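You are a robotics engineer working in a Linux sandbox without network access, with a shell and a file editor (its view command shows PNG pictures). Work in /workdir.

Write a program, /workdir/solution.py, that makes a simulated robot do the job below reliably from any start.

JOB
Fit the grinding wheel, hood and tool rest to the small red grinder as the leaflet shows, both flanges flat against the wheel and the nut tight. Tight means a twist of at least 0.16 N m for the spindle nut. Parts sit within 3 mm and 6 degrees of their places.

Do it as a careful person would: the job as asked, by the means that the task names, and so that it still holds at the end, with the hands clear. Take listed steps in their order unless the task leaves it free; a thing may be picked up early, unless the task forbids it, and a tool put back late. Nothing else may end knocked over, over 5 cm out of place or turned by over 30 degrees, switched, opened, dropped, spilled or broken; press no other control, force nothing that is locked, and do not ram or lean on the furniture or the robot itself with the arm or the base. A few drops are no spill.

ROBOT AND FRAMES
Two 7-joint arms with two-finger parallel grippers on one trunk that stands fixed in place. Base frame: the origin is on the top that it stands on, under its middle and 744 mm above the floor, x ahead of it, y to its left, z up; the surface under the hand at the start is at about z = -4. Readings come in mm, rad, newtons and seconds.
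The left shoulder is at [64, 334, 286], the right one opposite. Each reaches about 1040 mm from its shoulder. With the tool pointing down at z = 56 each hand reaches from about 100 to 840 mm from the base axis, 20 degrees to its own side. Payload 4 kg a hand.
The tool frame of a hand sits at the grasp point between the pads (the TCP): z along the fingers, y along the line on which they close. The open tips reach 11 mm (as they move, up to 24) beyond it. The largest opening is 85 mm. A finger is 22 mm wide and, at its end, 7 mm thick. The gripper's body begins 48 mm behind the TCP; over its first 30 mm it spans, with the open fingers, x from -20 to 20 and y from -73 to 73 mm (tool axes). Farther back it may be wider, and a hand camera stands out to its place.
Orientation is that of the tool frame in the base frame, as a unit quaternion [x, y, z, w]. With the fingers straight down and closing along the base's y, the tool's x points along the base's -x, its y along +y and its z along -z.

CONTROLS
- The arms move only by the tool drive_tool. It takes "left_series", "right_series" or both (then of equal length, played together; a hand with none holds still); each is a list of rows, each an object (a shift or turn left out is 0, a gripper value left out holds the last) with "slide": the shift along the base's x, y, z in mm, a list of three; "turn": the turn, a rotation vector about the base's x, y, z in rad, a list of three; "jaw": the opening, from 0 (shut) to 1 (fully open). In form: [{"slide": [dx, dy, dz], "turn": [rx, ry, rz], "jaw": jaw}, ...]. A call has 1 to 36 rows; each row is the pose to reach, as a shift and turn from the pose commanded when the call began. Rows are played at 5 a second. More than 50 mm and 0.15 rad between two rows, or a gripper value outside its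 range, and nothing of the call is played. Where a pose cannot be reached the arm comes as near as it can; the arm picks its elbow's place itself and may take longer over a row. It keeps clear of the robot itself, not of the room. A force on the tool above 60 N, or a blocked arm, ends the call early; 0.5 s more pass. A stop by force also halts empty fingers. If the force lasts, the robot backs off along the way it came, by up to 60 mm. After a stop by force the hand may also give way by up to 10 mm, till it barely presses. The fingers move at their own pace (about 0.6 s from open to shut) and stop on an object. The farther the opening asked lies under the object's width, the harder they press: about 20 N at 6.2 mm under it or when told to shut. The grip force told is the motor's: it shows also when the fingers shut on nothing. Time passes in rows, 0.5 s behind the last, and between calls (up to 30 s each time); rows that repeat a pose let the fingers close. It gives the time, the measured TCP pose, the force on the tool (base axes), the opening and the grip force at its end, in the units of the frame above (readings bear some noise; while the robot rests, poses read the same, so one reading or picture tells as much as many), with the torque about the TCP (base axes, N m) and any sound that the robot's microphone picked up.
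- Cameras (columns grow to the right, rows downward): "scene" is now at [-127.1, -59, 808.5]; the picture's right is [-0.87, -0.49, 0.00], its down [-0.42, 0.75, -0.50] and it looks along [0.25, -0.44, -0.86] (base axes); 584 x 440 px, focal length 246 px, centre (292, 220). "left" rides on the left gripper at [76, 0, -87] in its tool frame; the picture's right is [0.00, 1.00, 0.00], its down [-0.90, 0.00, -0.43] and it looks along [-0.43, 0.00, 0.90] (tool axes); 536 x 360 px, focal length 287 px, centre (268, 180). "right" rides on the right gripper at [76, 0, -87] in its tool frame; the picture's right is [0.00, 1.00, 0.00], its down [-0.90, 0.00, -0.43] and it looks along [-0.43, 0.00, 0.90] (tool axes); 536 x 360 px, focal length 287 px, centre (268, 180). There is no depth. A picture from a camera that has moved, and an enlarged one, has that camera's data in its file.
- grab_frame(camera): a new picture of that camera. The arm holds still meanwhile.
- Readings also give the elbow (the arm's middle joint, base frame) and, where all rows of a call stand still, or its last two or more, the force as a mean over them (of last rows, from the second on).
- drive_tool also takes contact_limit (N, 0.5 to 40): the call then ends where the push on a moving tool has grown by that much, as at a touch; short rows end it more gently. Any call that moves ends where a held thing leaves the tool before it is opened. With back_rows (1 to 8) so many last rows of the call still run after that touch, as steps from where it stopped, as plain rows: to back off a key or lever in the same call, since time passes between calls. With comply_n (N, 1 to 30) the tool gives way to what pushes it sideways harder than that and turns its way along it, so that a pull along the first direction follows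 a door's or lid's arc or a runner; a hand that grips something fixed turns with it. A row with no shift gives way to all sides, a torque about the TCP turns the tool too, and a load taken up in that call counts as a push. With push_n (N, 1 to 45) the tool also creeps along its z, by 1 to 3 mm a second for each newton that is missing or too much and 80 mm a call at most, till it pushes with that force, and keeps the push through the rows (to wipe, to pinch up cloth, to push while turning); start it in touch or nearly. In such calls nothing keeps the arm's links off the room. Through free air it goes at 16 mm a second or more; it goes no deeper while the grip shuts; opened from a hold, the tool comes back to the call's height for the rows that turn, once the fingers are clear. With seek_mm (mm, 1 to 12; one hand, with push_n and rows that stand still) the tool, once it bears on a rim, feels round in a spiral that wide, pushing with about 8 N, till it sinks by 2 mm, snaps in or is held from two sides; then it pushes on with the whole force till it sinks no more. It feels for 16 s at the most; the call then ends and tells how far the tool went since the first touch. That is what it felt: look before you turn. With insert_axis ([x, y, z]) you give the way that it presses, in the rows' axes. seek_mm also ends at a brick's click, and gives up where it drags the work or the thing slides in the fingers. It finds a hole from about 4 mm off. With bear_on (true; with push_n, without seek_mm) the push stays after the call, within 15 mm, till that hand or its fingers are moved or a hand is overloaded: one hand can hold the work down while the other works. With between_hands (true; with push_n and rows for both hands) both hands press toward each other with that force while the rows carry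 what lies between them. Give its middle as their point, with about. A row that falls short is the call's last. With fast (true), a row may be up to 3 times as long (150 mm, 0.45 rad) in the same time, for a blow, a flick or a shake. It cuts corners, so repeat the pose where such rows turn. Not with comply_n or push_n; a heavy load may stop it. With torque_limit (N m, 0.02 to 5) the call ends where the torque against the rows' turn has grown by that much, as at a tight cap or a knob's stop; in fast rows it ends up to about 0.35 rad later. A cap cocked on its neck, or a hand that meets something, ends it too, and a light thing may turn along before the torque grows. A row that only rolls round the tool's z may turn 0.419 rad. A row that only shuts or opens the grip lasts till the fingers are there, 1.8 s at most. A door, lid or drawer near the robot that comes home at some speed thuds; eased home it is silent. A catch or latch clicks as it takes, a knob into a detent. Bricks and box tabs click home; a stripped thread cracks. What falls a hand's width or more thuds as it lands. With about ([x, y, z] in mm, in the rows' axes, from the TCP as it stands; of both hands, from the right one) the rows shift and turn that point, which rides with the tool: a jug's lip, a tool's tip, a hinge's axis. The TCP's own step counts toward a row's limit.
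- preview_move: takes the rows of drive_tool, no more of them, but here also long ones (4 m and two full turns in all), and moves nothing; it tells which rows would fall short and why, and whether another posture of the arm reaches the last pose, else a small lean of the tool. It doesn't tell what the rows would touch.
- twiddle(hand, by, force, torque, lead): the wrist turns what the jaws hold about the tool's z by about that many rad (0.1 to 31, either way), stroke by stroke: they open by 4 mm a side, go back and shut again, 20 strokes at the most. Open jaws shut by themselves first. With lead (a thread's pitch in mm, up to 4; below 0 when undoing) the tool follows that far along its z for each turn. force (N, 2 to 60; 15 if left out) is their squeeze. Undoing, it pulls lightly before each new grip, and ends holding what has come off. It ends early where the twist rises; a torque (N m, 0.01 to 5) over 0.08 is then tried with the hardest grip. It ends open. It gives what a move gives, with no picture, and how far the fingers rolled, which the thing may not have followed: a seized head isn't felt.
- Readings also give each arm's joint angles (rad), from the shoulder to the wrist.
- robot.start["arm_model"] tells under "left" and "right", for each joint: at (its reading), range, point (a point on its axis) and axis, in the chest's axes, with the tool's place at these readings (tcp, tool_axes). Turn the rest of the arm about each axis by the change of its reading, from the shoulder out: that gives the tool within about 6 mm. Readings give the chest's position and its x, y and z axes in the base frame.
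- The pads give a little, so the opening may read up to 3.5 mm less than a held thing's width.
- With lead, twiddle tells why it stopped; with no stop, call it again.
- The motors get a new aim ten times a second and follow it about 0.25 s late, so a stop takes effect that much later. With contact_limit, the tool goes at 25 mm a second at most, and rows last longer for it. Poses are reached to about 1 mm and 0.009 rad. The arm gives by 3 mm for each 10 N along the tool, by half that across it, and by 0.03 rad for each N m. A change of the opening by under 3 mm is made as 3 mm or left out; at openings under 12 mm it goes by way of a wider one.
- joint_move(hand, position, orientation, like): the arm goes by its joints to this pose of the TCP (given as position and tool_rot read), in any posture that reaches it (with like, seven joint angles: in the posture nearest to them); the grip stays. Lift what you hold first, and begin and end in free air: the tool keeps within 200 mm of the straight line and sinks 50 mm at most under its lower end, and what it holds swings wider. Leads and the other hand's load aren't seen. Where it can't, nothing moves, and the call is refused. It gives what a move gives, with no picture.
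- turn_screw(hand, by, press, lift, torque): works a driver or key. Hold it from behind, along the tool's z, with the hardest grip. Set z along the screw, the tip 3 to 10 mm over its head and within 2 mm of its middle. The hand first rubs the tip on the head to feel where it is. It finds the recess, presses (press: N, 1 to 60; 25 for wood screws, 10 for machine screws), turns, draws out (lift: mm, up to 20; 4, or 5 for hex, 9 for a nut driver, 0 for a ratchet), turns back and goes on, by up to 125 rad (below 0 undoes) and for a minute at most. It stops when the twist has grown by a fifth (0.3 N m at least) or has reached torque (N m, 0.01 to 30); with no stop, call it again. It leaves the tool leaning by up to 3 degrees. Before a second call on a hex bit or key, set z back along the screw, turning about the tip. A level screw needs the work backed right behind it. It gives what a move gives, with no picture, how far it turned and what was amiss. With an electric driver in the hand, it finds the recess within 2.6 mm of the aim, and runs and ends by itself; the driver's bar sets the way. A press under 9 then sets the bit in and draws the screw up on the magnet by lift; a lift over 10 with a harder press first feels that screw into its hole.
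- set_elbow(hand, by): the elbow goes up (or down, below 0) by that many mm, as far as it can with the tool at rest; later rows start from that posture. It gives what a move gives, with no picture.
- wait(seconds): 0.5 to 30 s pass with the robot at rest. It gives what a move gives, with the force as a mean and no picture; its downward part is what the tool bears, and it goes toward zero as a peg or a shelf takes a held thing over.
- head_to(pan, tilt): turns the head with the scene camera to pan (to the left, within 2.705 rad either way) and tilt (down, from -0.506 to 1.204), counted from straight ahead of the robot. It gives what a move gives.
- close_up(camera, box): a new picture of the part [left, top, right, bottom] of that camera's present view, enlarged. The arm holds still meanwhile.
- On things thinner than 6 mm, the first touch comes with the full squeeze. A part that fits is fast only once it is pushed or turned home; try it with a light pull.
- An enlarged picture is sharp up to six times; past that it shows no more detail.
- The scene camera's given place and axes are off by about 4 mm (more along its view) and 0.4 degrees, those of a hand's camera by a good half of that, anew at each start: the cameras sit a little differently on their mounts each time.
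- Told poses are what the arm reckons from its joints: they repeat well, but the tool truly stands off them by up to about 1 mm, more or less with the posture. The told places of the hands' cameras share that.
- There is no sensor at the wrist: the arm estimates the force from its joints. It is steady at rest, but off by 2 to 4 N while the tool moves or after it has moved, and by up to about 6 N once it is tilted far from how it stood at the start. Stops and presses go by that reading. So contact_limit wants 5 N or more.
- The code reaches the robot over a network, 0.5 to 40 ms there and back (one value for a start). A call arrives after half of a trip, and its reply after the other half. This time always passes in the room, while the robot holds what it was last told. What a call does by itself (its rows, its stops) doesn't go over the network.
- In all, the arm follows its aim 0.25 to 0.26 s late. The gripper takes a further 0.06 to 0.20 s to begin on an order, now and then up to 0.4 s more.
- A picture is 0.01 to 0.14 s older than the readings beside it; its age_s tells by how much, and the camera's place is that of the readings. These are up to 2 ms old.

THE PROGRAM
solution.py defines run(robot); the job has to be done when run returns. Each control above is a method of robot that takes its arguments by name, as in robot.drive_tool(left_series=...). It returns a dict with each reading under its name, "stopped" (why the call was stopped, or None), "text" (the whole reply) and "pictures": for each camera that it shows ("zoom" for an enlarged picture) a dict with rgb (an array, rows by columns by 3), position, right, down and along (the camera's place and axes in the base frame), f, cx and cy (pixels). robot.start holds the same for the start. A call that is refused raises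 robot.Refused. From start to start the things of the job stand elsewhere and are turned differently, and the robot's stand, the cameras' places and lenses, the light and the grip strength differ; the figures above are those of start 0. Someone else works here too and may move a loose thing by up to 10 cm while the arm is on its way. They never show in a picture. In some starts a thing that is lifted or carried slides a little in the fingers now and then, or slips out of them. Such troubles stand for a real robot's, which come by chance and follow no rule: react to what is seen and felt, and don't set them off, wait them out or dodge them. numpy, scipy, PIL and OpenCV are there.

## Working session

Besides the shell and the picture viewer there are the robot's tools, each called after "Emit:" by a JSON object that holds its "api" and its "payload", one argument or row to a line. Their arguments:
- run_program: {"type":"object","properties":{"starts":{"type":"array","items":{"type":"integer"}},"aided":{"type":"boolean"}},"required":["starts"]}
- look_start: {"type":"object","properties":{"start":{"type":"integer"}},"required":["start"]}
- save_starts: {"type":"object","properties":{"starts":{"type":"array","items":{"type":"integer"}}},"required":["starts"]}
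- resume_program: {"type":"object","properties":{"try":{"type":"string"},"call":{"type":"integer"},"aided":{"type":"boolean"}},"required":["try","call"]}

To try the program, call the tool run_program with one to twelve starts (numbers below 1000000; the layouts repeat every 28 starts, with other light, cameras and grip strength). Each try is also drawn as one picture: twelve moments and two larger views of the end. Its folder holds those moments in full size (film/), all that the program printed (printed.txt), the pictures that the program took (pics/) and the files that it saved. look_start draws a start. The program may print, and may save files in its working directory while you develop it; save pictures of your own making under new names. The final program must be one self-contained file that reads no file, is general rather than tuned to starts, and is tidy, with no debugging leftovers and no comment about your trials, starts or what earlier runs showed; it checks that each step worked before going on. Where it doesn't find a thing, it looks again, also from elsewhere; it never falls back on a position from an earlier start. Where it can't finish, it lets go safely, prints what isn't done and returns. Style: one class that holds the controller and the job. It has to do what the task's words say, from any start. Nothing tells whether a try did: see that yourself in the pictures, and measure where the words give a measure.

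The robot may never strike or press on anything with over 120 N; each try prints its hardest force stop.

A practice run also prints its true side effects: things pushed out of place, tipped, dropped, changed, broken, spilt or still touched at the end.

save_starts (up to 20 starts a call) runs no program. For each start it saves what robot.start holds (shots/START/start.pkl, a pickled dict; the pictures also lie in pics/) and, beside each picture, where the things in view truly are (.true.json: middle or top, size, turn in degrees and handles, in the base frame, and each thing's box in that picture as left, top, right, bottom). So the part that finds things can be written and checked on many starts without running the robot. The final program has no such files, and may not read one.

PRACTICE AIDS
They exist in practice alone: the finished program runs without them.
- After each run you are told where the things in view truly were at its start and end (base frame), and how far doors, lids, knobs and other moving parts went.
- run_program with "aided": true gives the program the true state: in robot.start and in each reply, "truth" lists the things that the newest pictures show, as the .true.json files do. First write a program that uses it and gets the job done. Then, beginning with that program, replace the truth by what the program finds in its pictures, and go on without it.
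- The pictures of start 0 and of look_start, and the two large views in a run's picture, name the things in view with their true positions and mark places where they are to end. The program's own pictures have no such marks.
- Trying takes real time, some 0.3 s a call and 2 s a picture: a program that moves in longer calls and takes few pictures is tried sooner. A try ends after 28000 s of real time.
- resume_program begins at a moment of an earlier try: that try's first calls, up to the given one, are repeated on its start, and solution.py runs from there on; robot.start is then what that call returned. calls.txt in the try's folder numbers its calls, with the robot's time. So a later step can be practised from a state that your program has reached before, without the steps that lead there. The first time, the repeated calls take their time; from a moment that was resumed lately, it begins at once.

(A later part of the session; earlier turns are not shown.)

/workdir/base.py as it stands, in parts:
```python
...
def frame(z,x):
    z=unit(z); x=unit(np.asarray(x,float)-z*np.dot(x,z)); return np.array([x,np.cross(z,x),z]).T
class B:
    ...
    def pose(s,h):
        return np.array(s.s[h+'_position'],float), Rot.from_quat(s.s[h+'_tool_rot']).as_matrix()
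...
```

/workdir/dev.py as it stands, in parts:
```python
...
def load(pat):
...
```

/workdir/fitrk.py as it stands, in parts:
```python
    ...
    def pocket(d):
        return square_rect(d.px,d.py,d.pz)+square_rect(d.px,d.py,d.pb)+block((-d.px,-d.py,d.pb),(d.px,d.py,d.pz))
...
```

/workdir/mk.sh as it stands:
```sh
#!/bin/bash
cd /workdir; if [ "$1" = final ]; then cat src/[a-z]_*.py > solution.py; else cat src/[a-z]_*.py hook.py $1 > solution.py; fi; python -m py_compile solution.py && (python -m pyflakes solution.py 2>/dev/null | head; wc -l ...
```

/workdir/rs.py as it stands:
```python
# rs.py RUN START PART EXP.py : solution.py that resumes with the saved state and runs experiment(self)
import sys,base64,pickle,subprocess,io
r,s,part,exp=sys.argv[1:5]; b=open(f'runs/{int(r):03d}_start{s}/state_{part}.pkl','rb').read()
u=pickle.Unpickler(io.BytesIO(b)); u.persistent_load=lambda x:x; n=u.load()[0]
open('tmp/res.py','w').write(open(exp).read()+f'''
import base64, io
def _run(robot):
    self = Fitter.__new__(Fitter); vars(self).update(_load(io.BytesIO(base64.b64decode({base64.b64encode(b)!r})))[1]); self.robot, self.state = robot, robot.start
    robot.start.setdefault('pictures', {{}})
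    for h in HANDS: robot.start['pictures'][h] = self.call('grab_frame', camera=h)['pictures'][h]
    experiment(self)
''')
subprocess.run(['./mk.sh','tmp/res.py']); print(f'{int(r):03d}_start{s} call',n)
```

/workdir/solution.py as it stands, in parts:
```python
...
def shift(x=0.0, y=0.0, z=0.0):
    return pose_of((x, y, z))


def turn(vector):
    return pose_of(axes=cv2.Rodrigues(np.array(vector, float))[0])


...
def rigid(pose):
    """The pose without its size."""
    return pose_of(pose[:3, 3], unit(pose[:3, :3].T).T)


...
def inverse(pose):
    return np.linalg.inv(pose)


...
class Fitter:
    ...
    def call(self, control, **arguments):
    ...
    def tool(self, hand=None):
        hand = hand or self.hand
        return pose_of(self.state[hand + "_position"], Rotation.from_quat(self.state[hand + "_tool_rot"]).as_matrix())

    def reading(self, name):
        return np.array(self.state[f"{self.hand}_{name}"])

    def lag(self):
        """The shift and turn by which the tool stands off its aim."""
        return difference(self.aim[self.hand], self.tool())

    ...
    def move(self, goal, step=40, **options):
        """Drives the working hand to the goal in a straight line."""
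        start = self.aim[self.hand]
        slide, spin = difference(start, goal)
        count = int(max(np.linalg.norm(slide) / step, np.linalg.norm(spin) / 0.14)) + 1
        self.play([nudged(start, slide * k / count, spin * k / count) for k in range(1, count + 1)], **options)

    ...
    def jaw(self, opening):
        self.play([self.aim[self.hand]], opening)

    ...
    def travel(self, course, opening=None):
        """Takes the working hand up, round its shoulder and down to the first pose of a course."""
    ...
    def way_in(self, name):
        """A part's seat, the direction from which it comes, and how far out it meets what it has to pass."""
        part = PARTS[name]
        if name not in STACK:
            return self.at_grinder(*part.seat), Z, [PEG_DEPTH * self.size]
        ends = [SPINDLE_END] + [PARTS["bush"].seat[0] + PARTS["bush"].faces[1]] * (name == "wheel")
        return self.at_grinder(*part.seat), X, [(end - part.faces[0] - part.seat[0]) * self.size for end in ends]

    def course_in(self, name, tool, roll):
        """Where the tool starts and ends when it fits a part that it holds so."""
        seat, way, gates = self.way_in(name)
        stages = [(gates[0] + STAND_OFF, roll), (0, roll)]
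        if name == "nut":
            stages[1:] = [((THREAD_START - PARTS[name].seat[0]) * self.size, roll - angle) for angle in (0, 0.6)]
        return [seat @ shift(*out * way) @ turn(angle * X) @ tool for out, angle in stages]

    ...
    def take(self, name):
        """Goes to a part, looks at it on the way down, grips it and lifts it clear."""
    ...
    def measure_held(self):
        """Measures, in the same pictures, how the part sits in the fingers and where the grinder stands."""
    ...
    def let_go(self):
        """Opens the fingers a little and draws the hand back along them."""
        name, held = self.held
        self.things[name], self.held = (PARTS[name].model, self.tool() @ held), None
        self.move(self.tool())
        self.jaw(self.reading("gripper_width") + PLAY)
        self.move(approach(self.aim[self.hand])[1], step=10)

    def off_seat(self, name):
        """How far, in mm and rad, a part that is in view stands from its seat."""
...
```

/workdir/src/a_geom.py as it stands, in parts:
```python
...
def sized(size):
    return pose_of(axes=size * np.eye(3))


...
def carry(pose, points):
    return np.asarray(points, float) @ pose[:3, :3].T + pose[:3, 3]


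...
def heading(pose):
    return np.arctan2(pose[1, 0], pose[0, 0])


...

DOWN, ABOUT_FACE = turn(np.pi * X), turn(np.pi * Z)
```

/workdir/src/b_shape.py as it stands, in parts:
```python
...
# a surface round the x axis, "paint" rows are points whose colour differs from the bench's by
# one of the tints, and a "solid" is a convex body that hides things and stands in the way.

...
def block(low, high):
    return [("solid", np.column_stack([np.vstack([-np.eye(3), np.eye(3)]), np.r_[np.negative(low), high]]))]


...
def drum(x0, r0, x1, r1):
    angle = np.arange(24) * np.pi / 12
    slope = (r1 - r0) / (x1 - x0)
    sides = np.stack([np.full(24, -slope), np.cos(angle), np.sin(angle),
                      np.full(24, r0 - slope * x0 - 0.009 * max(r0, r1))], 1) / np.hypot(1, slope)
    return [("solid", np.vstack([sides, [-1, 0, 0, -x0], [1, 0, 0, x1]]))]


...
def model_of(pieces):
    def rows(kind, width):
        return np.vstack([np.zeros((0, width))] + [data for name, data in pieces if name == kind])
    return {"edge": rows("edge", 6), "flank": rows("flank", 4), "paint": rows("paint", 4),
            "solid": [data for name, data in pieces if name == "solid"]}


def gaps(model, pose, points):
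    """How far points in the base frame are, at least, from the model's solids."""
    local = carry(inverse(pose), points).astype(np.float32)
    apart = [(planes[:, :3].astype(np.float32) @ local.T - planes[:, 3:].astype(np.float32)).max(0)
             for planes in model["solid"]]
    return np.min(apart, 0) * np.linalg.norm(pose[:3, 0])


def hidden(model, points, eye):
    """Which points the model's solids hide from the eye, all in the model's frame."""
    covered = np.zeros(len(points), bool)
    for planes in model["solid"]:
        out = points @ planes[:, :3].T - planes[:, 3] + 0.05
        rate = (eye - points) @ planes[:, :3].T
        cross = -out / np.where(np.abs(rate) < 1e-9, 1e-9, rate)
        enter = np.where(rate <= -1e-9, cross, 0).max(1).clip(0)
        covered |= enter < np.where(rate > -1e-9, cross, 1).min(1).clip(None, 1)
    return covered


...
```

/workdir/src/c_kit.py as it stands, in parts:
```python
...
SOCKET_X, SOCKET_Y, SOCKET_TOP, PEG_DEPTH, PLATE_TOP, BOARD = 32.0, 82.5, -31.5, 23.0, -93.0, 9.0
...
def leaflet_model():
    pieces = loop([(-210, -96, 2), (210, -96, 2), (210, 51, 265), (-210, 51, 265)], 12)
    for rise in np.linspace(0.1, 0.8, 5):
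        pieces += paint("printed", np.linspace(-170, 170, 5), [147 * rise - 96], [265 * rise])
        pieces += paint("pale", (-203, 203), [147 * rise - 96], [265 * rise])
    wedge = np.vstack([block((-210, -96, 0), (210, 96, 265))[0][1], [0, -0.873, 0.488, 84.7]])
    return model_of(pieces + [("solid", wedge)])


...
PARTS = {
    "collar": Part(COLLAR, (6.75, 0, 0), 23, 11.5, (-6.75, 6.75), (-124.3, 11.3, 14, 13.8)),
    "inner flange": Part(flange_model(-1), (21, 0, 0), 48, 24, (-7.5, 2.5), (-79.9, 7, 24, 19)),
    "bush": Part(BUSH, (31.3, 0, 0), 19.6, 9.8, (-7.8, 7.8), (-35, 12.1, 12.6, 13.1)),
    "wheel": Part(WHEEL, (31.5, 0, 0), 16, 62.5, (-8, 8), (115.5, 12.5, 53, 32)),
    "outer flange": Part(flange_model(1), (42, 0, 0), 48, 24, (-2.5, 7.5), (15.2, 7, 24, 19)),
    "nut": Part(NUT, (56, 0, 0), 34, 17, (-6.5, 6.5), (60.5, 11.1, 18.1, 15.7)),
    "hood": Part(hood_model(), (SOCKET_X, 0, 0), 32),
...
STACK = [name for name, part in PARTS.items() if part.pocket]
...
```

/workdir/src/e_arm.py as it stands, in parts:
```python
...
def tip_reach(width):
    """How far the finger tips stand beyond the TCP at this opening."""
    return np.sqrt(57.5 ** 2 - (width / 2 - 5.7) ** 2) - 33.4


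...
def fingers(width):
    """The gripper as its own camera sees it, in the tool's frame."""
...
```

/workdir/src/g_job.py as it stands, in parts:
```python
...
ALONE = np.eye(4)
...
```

View /workdir/start0/pics/000_scene.png

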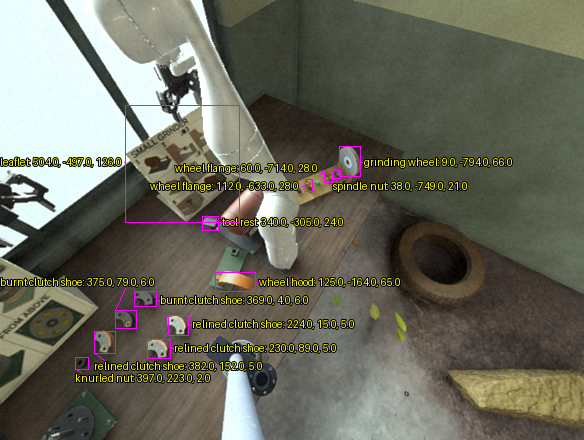

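View /workdir/runs/022_start8/film.png

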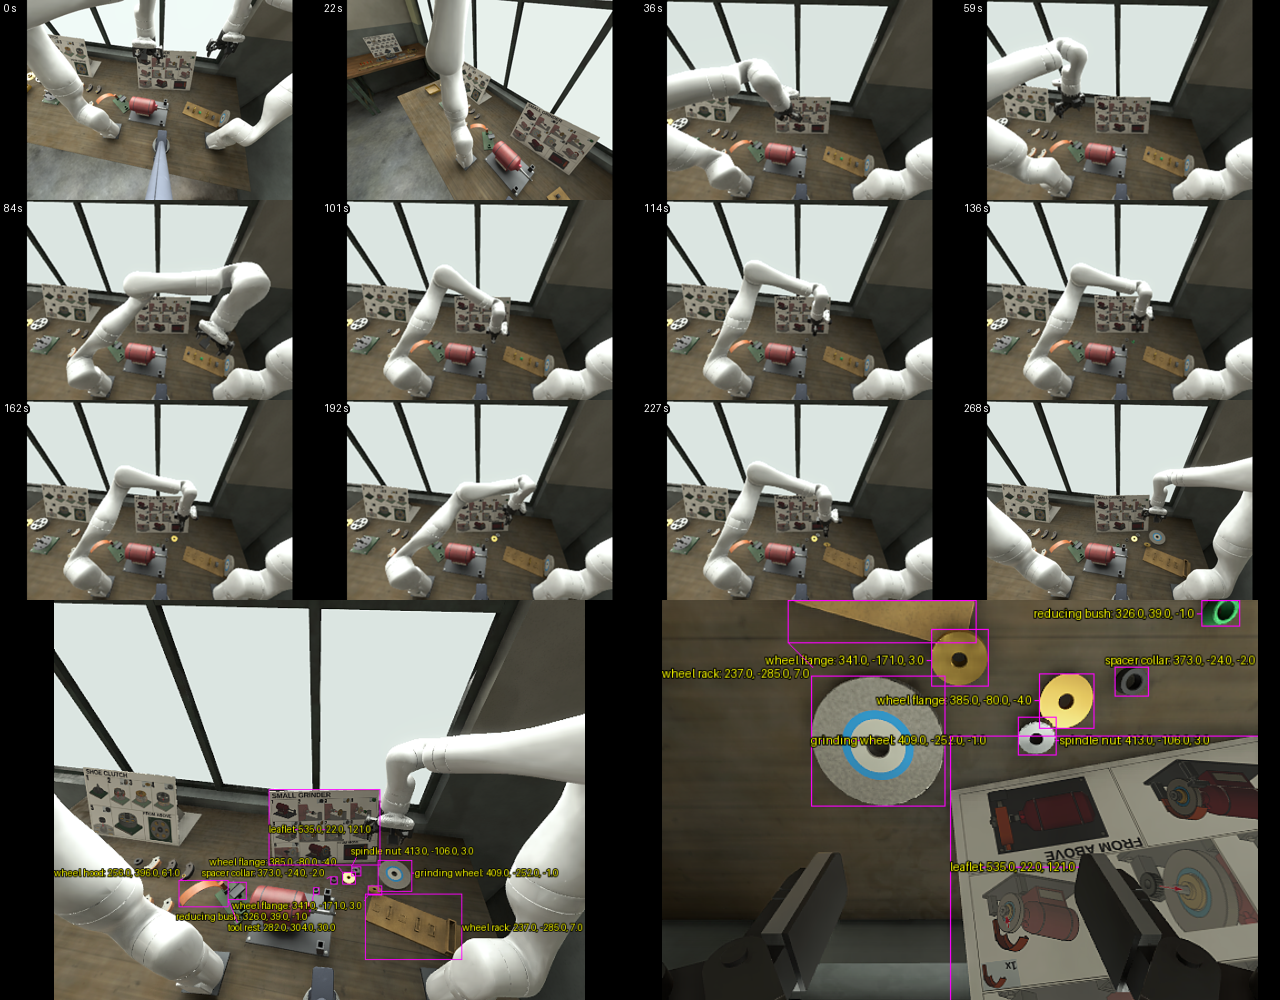

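```bash
cd /workdir && cat runs/022_start8/printed.txt
```

```text
collar 20 [([-42.0, 15.0, 4.0], 0), ([-42.0, 15.0, 4.0], 0), ([-42.0, 15.0, 4.0], 0), ([-42.0, 15.0, 4.0], 0), ([-42.0, 15.0, 4.0], 0)]
bush 40 [([-15.0, 5.0, 7.0], 90), ([-15.0, 5.0, 7.0], 90), ([-15.0, 5.0, 7.0], 90), ([-15.0, 5.0, 7.0], 90), ([-15.0, 5.0, 7.0], 90)]
inner flange 40 [([-30.0, 32.0, 2.0], 180), ([-30.0, 32.0, 2.0], 180), ([-30.0, 32.0, 2.0], 180), ([-30.0, 32.0, 2.0], 180), ([-30.0, 32.0, 2.0], 180)]
nut 70 [([-28.0, 62.0, 9.0], 161), ([-28.0, 62.0, 9.0], 161), ([-28.0, 62.0, 9.0], 161), ([-28.0, 62.0, 9.0], 161), ([-28.0, 62.0, 9.0], 161)]
outer flange 20 [([20.0, -4.0, 9.0], 151), ([20.0, -4.0, 9.0], 151), ([20.0, -4.0, 9.0], 151), ([20.0, -4.0, 9.0], 151), ([20.0, -4.0, 9.0], 151)]
wheel 40 [([76.0, 72.0, 5.0], 0), ([76.0, 72.0, 5.0], 0), ([76.0, 72.0, 5.0], 0), ([76.0, 72.0, 5.0], 0), ([76.0, 72.0, 5.0], 0)]
```

```bash
cd /workdir && ./mk.sh final && cp solution.py old/ctx3_final.py && cp -r src old/src_ctx3 && cat > tmp/e2.py <<'E'
def experiment(self):
    def insert(name, roll, off):
        self.travel(self.course_in(name, inverse(rigid(self.held[1])), roll)); self.measure_held()
        seat, way, gates = self.way_in(name); R = seat[:3, :3]
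        st = lambda out, o=off: seat @ shift(*(o[0] * Y + o[1] * np.cross(way, Y)) + out * way) @ turn(roll * X) @ inverse(rigid(self.held[1]))
        self.move(st(gates[0] + 3))
        for k in range(3):
            t = self.state['time_s']
            r = self.call('drive_tool', **{self.hand + '_series': [{}] * 5}, push_n=12, seek_mm=5, insert_axis=(-R @ way).tolist())
            d = (self.tool()[:3, 3] - st(0, (0, 0))[:3, 3]) @ R
            print(name, 'dt %.1f' % (r['time_s'] - t), d, 'F', self.reading('contact_force') @ R, r['stopped'], [l for l in r['text'].split('\n') if not l.startswith(('left', 'right', 'chest', 'head', 'time'))])
            self.aim[self.hand] = self.tool()
            if d @ way < (3 if name != 'nut' else 12): break
        if name == 'nut': self.move(st(6, (0, 0)) ); self.move(seat @ turn(-.6 * X) @ inverse(seat) @ st(6, (0, 0)))
        self.let_go(); print('   lag', self.lag()[0] @ R, self.lag()[1] * 1000); self.jaw(85); print('   off', self.off_seat(name))
    for name, off in (('collar', (3, 0)), ('inner flange', (0, 3)), ('bush', (-2, -2)), ('wheel', (0, -3.5)), ('outer flange', (0, 0)), ('nut', (2, 1)), ('hood', (2.5, 0)), ('tool rest', (2, 2.5))):
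        insert(name, self.take(name).roll, off)
E
python rs.py 22 8 collar tmp/e2.py
```

```text
1234 solution.py
1351 solution.py
022_start8 call 65
```

Emit:
{"api": "resume_program", "payload": {
  "try": "022_start8",
  "call": 65,
  "aided": true
}}

```text
start 8: the program ran to its end; ended at 224 s after 96 calls; force stops 0; side effects: none; picture: runs/023_start8/film.png
truly, at the start (base frame, mm): spacer collar middle [278.0, -172.0, 12.0], turned -20.0 degrees; wheel flange middle [264.0, -210.0, 24.0], turned 160.0 degrees; reducing bush middle [248.0, -253.0, 10.0], turned -20.0 degrees; grinding wheel middle [199.0, -390.0, 61.0], turned -20.0 degrees; wheel flange middle [231.0, -301.0, 24.0], turned -20.0 degrees; tool rest middle [282.0, 304.0, 30.0], turned 147.0 degrees; wheel hood middle [256.0, 396.0, 61.0], turned -131.0 degrees; spindle nut middle [217.0, -340.0, 17.0], turned -20.0 degrees; leaflet middle [520.0, 21.0, 121.0], turned -87.0 degrees; wheel rack middle [237.0, -285.0, 7.0], turned -110.0 degrees; peg holder middle [267.0, 317.0, 8.0], turned -131.0 degrees
truly, at the end (base frame, mm): spacer collar middle [219.0, 28.0, 88.0], turned -5.0 degrees; wheel flange middle [218.0, 17.0, 88.0], turned 175.0 degrees; reducing bush middle [216.0, 4.0, 88.0], turned -5.0 degrees; grinding wheel middle [216.0, -1.0, 87.0], turned 174.0 degrees; wheel flange middle [231.0, -301.0, 24.0], turned -20.0 degrees; tool rest middle [282.0, 304.0, 30.0], turned 147.0 degrees; wheel hood middle [256.0, 396.0, 61.0], turned -131.0 degrees; spindle nut middle [217.0, -340.0, 17.0], turned -20.0 degrees; leaflet middle [520.0, 21.0, 121.0], turned -87.0 degrees; peg holder middle [267.0, 317.0, 8.0], turned -131.0 degrees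; wheel rack middle [237.0, -285.0, 7.0], turned -110.0 degrees
collar dt 6.9 [-1.  -0.2  0.5] F [ 0.9 -1.1 -1. ] stopped in row 5 (left hand): it sank and bears again, or is held from two sides; the commanded pose is now the measured one ['the left tool went since the first touch: [3.1, 65.7, 0.1]', 'stopped in row 5 (left hand): it sank and bears again, or is held from two sides; the commanded pose is now the measured one']
   lag [-0.9  0.2  0.5] [-1.5 -1.4 -1.4]
   off [0.5 0. ]
inner flange dt 4.5 [-0.5  0.   0.7] F [ 1.1 -0.8 -0.4] stopped in row 5 (left hand): it sank and bears again, or is held from two sides; the commanded pose is now the measured one ['the left tool went since the first touch: [4.7, 50.4, -1.3]', 'stopped in row 5 (left hand): it sank and bears again, or is held from two sides; the commanded pose is now the measured one']
   lag [-0.2 -0.4  0.3] [-0.1 -2.8  0. ]
   off [0.7 0. ]
bush dt 5.6 [-0.9  0.2  0.3] F [ 1.5 -1.1 -0.8] stopped in row 5 (left hand): it sank and bears again, or is held from two sides; the commanded pose is now the measured one ['the left tool went since the first touch: [5.7, 41.9, 2.3]', 'stopped in row 5 (left hand): it sank and bears again, or is held from two sides; the commanded pose is now the measured one']
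   lag [ 0.4 -0.2  0.5] [0. 0. 0.]
   off [0.3 0. ]
wheel dt 5.3 [ 7.9 -0.4 -2. ] F [ 2.2  0.5 -2.4] stopped in row 5 (right hand): it sank and bears again, or is held from two sides; the commanded pose is now the measured one ['the right tool went since the first touch: [2.5, 31.7, 1.5]', 'stopped in row 5 (right hand): it sank and bears again, or is held from two sides; the commanded pose is now the measured one']
wheel dt 9.6 [-5.8 -1.1  0.8] F [ 2.   0.5 -2.2] stopped in row 5 (right hand): it sank and bears again, or is held from two sides; the commanded pose is now the measured one ['the right tool went since the first touch: [0.1, 12.9, 3.0]', 'stopped in row 5 (right hand): it sank and bears again, or is held from two sides; the commanded pose is now the measured one']
   lag [0.2 0.2 0.2] [ 2.1  1.9 -0.3]
   off [5.3 0. ]
bring the {name} to its place")
<run_path>.Trouble: no hand can bring the outer flange to its place
```

```bash
cd /workdir && python - <<'E'
import pickle,numpy as np
st,rec=pickle.load(open('runs/023_start8/rec.pkl','rb'))
for i,(c,k,R) in enumerate(rec,1):
    if i>=84 and 'right_position' in R:
        T={t['name']:t for t in R.get('truth',[])}
        w=T.get('grinding wheel'); b=T.get('reducing bush')
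        print(i,c[:5],R['right_position'],R['right_gripper_width'],R['right_finger_force'],w and (w['centre'],w['tilt']),b and b['centre'])
E
```

```text
84 drive [213.6, -396.2, 280.6] 15.6 36.0 ([199.0, -391.0, 228.0], 90) [216.0, 5.0, 88.0]
85 drive [211.7, -51.8, 279.9] 15.6 36.0 ([211.0, -52.0, 225.0], 90) [216.0, 5.0, 88.0]
86 drive [211.4, -52.3, 141.7] 15.6 36.2 ([210.0, -53.0, 87.0], 90) [216.0, 5.0, 88.0]
89 drive [213.1, -40.9, 137.6] 15.6 35.9 ([212.0, -41.0, 83.0], 90) [216.0, 5.0, 88.0]
90 drive [215.9, -3.4, 140.0] 15.6 35.6 ([214.0, -13.0, 86.0], 100) [216.0, 5.0, 88.0]
91 drive [216.4, 10.3, 142.8] 15.6 35.7 ([215.0, -4.0, 90.0], 105) [216.0, 4.0, 88.0]
92 drive [216.4, 10.3, 142.8] 15.6 36.1 ([215.0, -4.0, 90.0], 105) [216.0, 4.0, 88.0]
93 drive [216.4, 10.2, 143.0] 25.6 0.4 ([216.0, -3.0, 88.0], 98) [217.0, 5.0, 88.0]
94 drive [216.6, 22.0, 186.4] 25.2 0.1 ([216.0, -1.0, 87.0], 90) [216.0, 4.0, 88.0]
95 drive [216.6, 22.0, 186.3] 84.8 0.0 ([216.0, -1.0, 87.0], 90) [216.0, 4.0, 88.0]
```

```bash
cd /workdir
python - <<'E'
import re
p='src/b_shape.py'; s=open(p).read()
s=s.replace('''# one of the tints, and a "solid" is a convex body that hides things and stands in the way.''','''# one of the tints, a "solid" is a convex body that hides things and stands in the way, and
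# "corner" rows bound the solids.''')
s=s.replace('''    return [("solid", np.column_stack([np.vstack([-np.eye(3), np.eye(3)]), np.r_[np.negative(low), high]]))]''','''    planes = np.column_stack([np.vstack([-np.eye(3), np.eye(3)]), np.r_[np.negative(low), high]])
    return [("solid", planes), ("corner", np.array([low, high]))]''')
s=s.replace('''    slope = (r1 - r0) / (x1 - x0)
    sides = np.stack([np.full(24, -slope), np.cos(angle), np.sin(angle),
                      np.full(24, r0 - slope * x0 - 0.009 * max(r0, r1))], 1) / np.hypot(1, slope)
    return [("solid", np.vstack([sides, [-1, 0, 0, -x0], [1, 0, 0, x1]]))]''','''    slope, radius = (r1 - r0) / (x1 - x0), max(r0, r1)
    sides = np.stack([np.full(24, -slope), np.cos(angle), np.sin(angle),
                      np.full(24, r0 - slope * x0 - 0.009 * radius)], 1) / np.hypot(1, slope)
    return [("solid", np.vstack([sides, [-1, 0, 0, -x0], [1, 0, 0, x1]])),
            ("corner", np.array([(x0, -radius, -radius), (x1, radius, radius)]))]''')
s=s.replace('''    return {"edge": rows("edge", 6), "flank": rows("flank", 4), "paint": rows("paint", 4),
            "solid": [data for name, data in pieces if name == "solid"]}''','''    corners = np.vstack([rows("corner", 3), rows("edge", 6)[:, :3]])
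    return {"edge": rows("edge", 6), "flank": rows("flank", 4), "paint": rows("paint", 4),
            "solid": [data for name, data in pieces if name == "solid"],
            "middle": (corners.min(0) + corners.max(0)) / 2, "half": np.ptp(corners, axis=0) / 2}''')
a=s.index('def gaps('); b=s.index('def hidden(')
s=s[:a]+'''def gaps(model, pose, points, enough=np.inf):
    """How far points in the base frame are, at least, from the model's solids; roughly where it is enough."""
    local, size = carry(inverse(pose), points), np.linalg.norm(pose[:3, 0])
    apart = functools.reduce(np.maximum, np.moveaxis(np.abs(local - model["middle"]) - model["half"], -1, 0))
    near = apart * size < enough
    local = local[near].T
    apart[near] = np.maximum(apart[near], np.min([(planes[:, :3] @ local - planes[:, 3:]).max(0)
                                                  for planes in model["solid"]], 0))
    return apart * size


'''+s[b:]
open(p,'w').write(s)
p='src/c_kit.py'; s=open(p).read()
s=s.replace('''    wedge = np.vstack([block((-210, -96, 0), (210, 96, 265))[0][1], [0, -0.873, 0.488, 84.7]])
    return model_of(pieces + [("solid", wedge)])''','''    (_, planes), corners = block((-210, -96, 0), (210, 96, 265))
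    return model_of(pieces + [("solid", np.vstack([planes, [0, -0.873, 0.488, 84.7]])), corners])''')
s=s.replace('(42, 0, 0)','(42.5, 0, 0)').replace('(56, 0, 0)','(57, 0, 0)')
open(p,'w').write(s)
E
cat > src/f_grasp.py <<'E'
# ---------------------------------------------------------------- ways to hold the parts
# A pinch is the pose of the finger tips, with z back along the fingers, the width between them and a cost.

Grasp = collections.namedtuple("Grasp", "tool width cost")
Plan = collections.namedtuple("Plan", "hand grasp start goal final")
ROLLS = (0, *np.outer((0.15, 0.3, 0.5, 0.75, 1.05, 1.4, 1.75, 2.1, 2.45, 2.8), (-1, 1)).ravel(), np.pi)
APPROACH = np.array([shift(z=-back) for back in (130, 45, 0)])
ACROSS = turn(np.pi / 2 * Z)
PLAY = 10


def by_corner(x, lean):
    """Finger tips that slant to a round part's axis, with their leading corner at x."""
    return shift(x, 0, 8 * (lean - 0.8)) @ turn(lean * Y) @ shift(x=11)


def ring_pinches(name, size):
    part = PARTS[name]
    free = min((BOARD + part.radius - part.pocket[3]) * size - 2.4, 8)
    upright = [(shift(x=out) @ turn(lean * Y) @ shift(z=-over), part.width, (out / 11) ** 2 + (8 - over) / 6)
               for out in (0, 3, 6, 9, 11) for lean in (0, -0.2, 0.2, -0.4, 0.4) for over in {8, free, 0.7 * free}]
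    pinches = upright + [(ABOUT_FACE @ tips, width, cost + 2) for tips, width, cost in upright if "flange" in name]
    rim = min(np.abs(part.faces)) * size
    for flip, face in zip((ABOUT_FACE, ALONE), part.faces):
        bites = [(-rim - 2.5, part.width, 1.5), (1.1 - rim, part.width, 1.2 + 2 / rim)]
        bites.append((rim + 1.1, 24.2, 2.3) if abs(face) * size > rim + 4 else (max(rim - 6, -rim), part.width, 2.3))
        if "flange" in name or flip is ALONE:
            pinches += [(flip @ by_corner(x, lean), width, cost)
                        for x, width, cost in bites for lean in (0.55, 0.8, 1.05, 1.28)]
    return pinches


def wheel_pinches(size):
    """By its faces; or, for a wheel that lies, between its rim and its bore."""
    return ([(flip @ shift(z=out * size) @ ACROSS, 16, (out - 30) / 10)
             for out in (30, 44) for flip in (ALONE, ABOUT_FACE)]
            + [(shift(y=side * size) @ by_corner(8 * size - 5, 0.8), 53, 2) for side in (-36, 36)])


def site_pinches(sites, size):
    """From all round each site, which is a pose with y along the closing line, a width and a cost."""
    return [(rigid(sized(size) @ site) @ turn(angle * Y) @ shift(aside, 0, -depth) @ flip, width,
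             cost + abs(aside) / 30 + (17 - depth) ** 2 / 200)
            for site, width, cost in sites for angle in np.arange(24) * np.pi / 12
            for aside in (0, -6, 6) for depth in (5, 11, 17) for flip in (ALONE, ABOUT_FACE)]


HOOD_SITES = ([(shift(0, SOCKET_Y, 8) @ ACROSS, 12, 0), (shift(0, SOCKET_Y, -25), 12, 1.5)]
              + [(turn(angle * X) @ shift(y=71) @ ACROSS, 32, 1 + angle) for angle in (0.5, 0.9, 1.3)]
              + [(turn(angle * X) @ shift(x, y), width, 2 + angle) for angle in (0.4, 1.1, 1.8)
                 for x, y, width in ((14, 72.5, 3), (-15, 65.5, 17))])
REST_SITES = ([(shift(z=-4) @ ACROSS, 48, 0)] + [(shift(x, 0, -4), 32, 0.4 + abs(x) / 20) for x in (0, -14, 14)]
              + [(shift(0, 0.5, -40) @ side, 12, 1) for side in (ALONE, ACROSS)]
              + [(shift(x, y, -5) @ turn(np.pi / 2 * X), 10, 1.5) for x, y in ((0, 10), (-17, 3), (17, 3))])


@functools.lru_cache(None)
def grasps(name, size):
    """Ways to hold a part, with the tool's pose given in the part's frame."""
    if name in STACK:
        pinches = wheel_pinches(size) if name == "wheel" else ring_pinches(name, size)
    else:
        pinches = site_pinches(HOOD_SITES if name == "hood" else REST_SITES, size)
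    found = [Grasp(tips @ DOWN @ shift(z=-tip_reach(width * size)), width * size, cost)
             for tips, width, cost in pinches]
    points = size * PARTS[name].model["edge"][:, :3]
    return [grasp for grasp in found if name in STACK
            or all(gaps(fingers(grasp.width + play), grasp.tool, points).min() > 1.4 for play in (4, PLAY))]


def likenesses(name, pose):
    """The poses in which a part looks the same as in this one, the upright ones first."""
    if name not in STACK:
        return np.array([rigid(pose)])
    upright = rigid(pose) @ turn(np.arctan2(-pose[2, 1], pose[2, 2]) * X)
    flips = [ALONE] if "flange" in name else [ALONE, ABOUT_FACE]
    return np.array([upright @ flip @ turn(roll * X) for roll in ROLLS for flip in flips])


def attitudes(name, tumbled=False):
    """The ways a part can rest on a level top, or else all the ways it may lean; but for its heading."""
    if name in STACK:
        leans = (0, 0.4, 0.8, 1.2, 1.57) if tumbled else (0, 0.9, 1.57)
        return [turn(lean * Y) for lean in (*leans, *np.negative(leans[1:] if "flange" in name else ()))]
    if tumbled:
        return [turn(lean * Y) @ turn(roll * X) for lean in np.linspace(-np.pi / 2, np.pi / 2, 7)
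                for roll in np.linspace(0, 2 * np.pi, int(11.5 * np.cos(lean)) + 1, endpoint=False)]
    if name == "hood":
        return [turn(spin) for spin in (0 * X, ARCH * X, -2.4 * X, 1.57 * Y, -1.57 * Y)]
    return [turn(spin) for spin in (0 * X, 1.35 * X, -1.35 * X, 1.17 * Y, -1.17 * Y, -3 * X)]


def standing(model, attitude):
    """The pose in which a model in this attitude stands on z = 0, with its middle over the origin."""
    middle, low = carry(attitude, model["middle"]), carry(attitude, model["edge"][:, :3]).min(0)
    return shift(-middle[0], -middle[1], -low[2]) @ attitude


E
sed -i 's/^DOWN, ABOUT_FACE = turn(np.pi \* X), turn(np.pi \* Z)/ALONE, DOWN, ABOUT_FACE = np.eye(4), turn(np.pi * X), turn(np.pi * Z)/' src/a_geom.py
python - <<'E'
import numpy as np
a=np.array([76.5,-54.5]); b=74*np.array([np.cos(2.176),np.sin(2.176)]); c=71*np.array([np.cos(2.176),np.sin(2.176)])
for q in (b,c): d=a-q; print(np.arctan2(-d[1],d[0]))
E
```

```text
0.7715323905023351
0.7679723098213327
```

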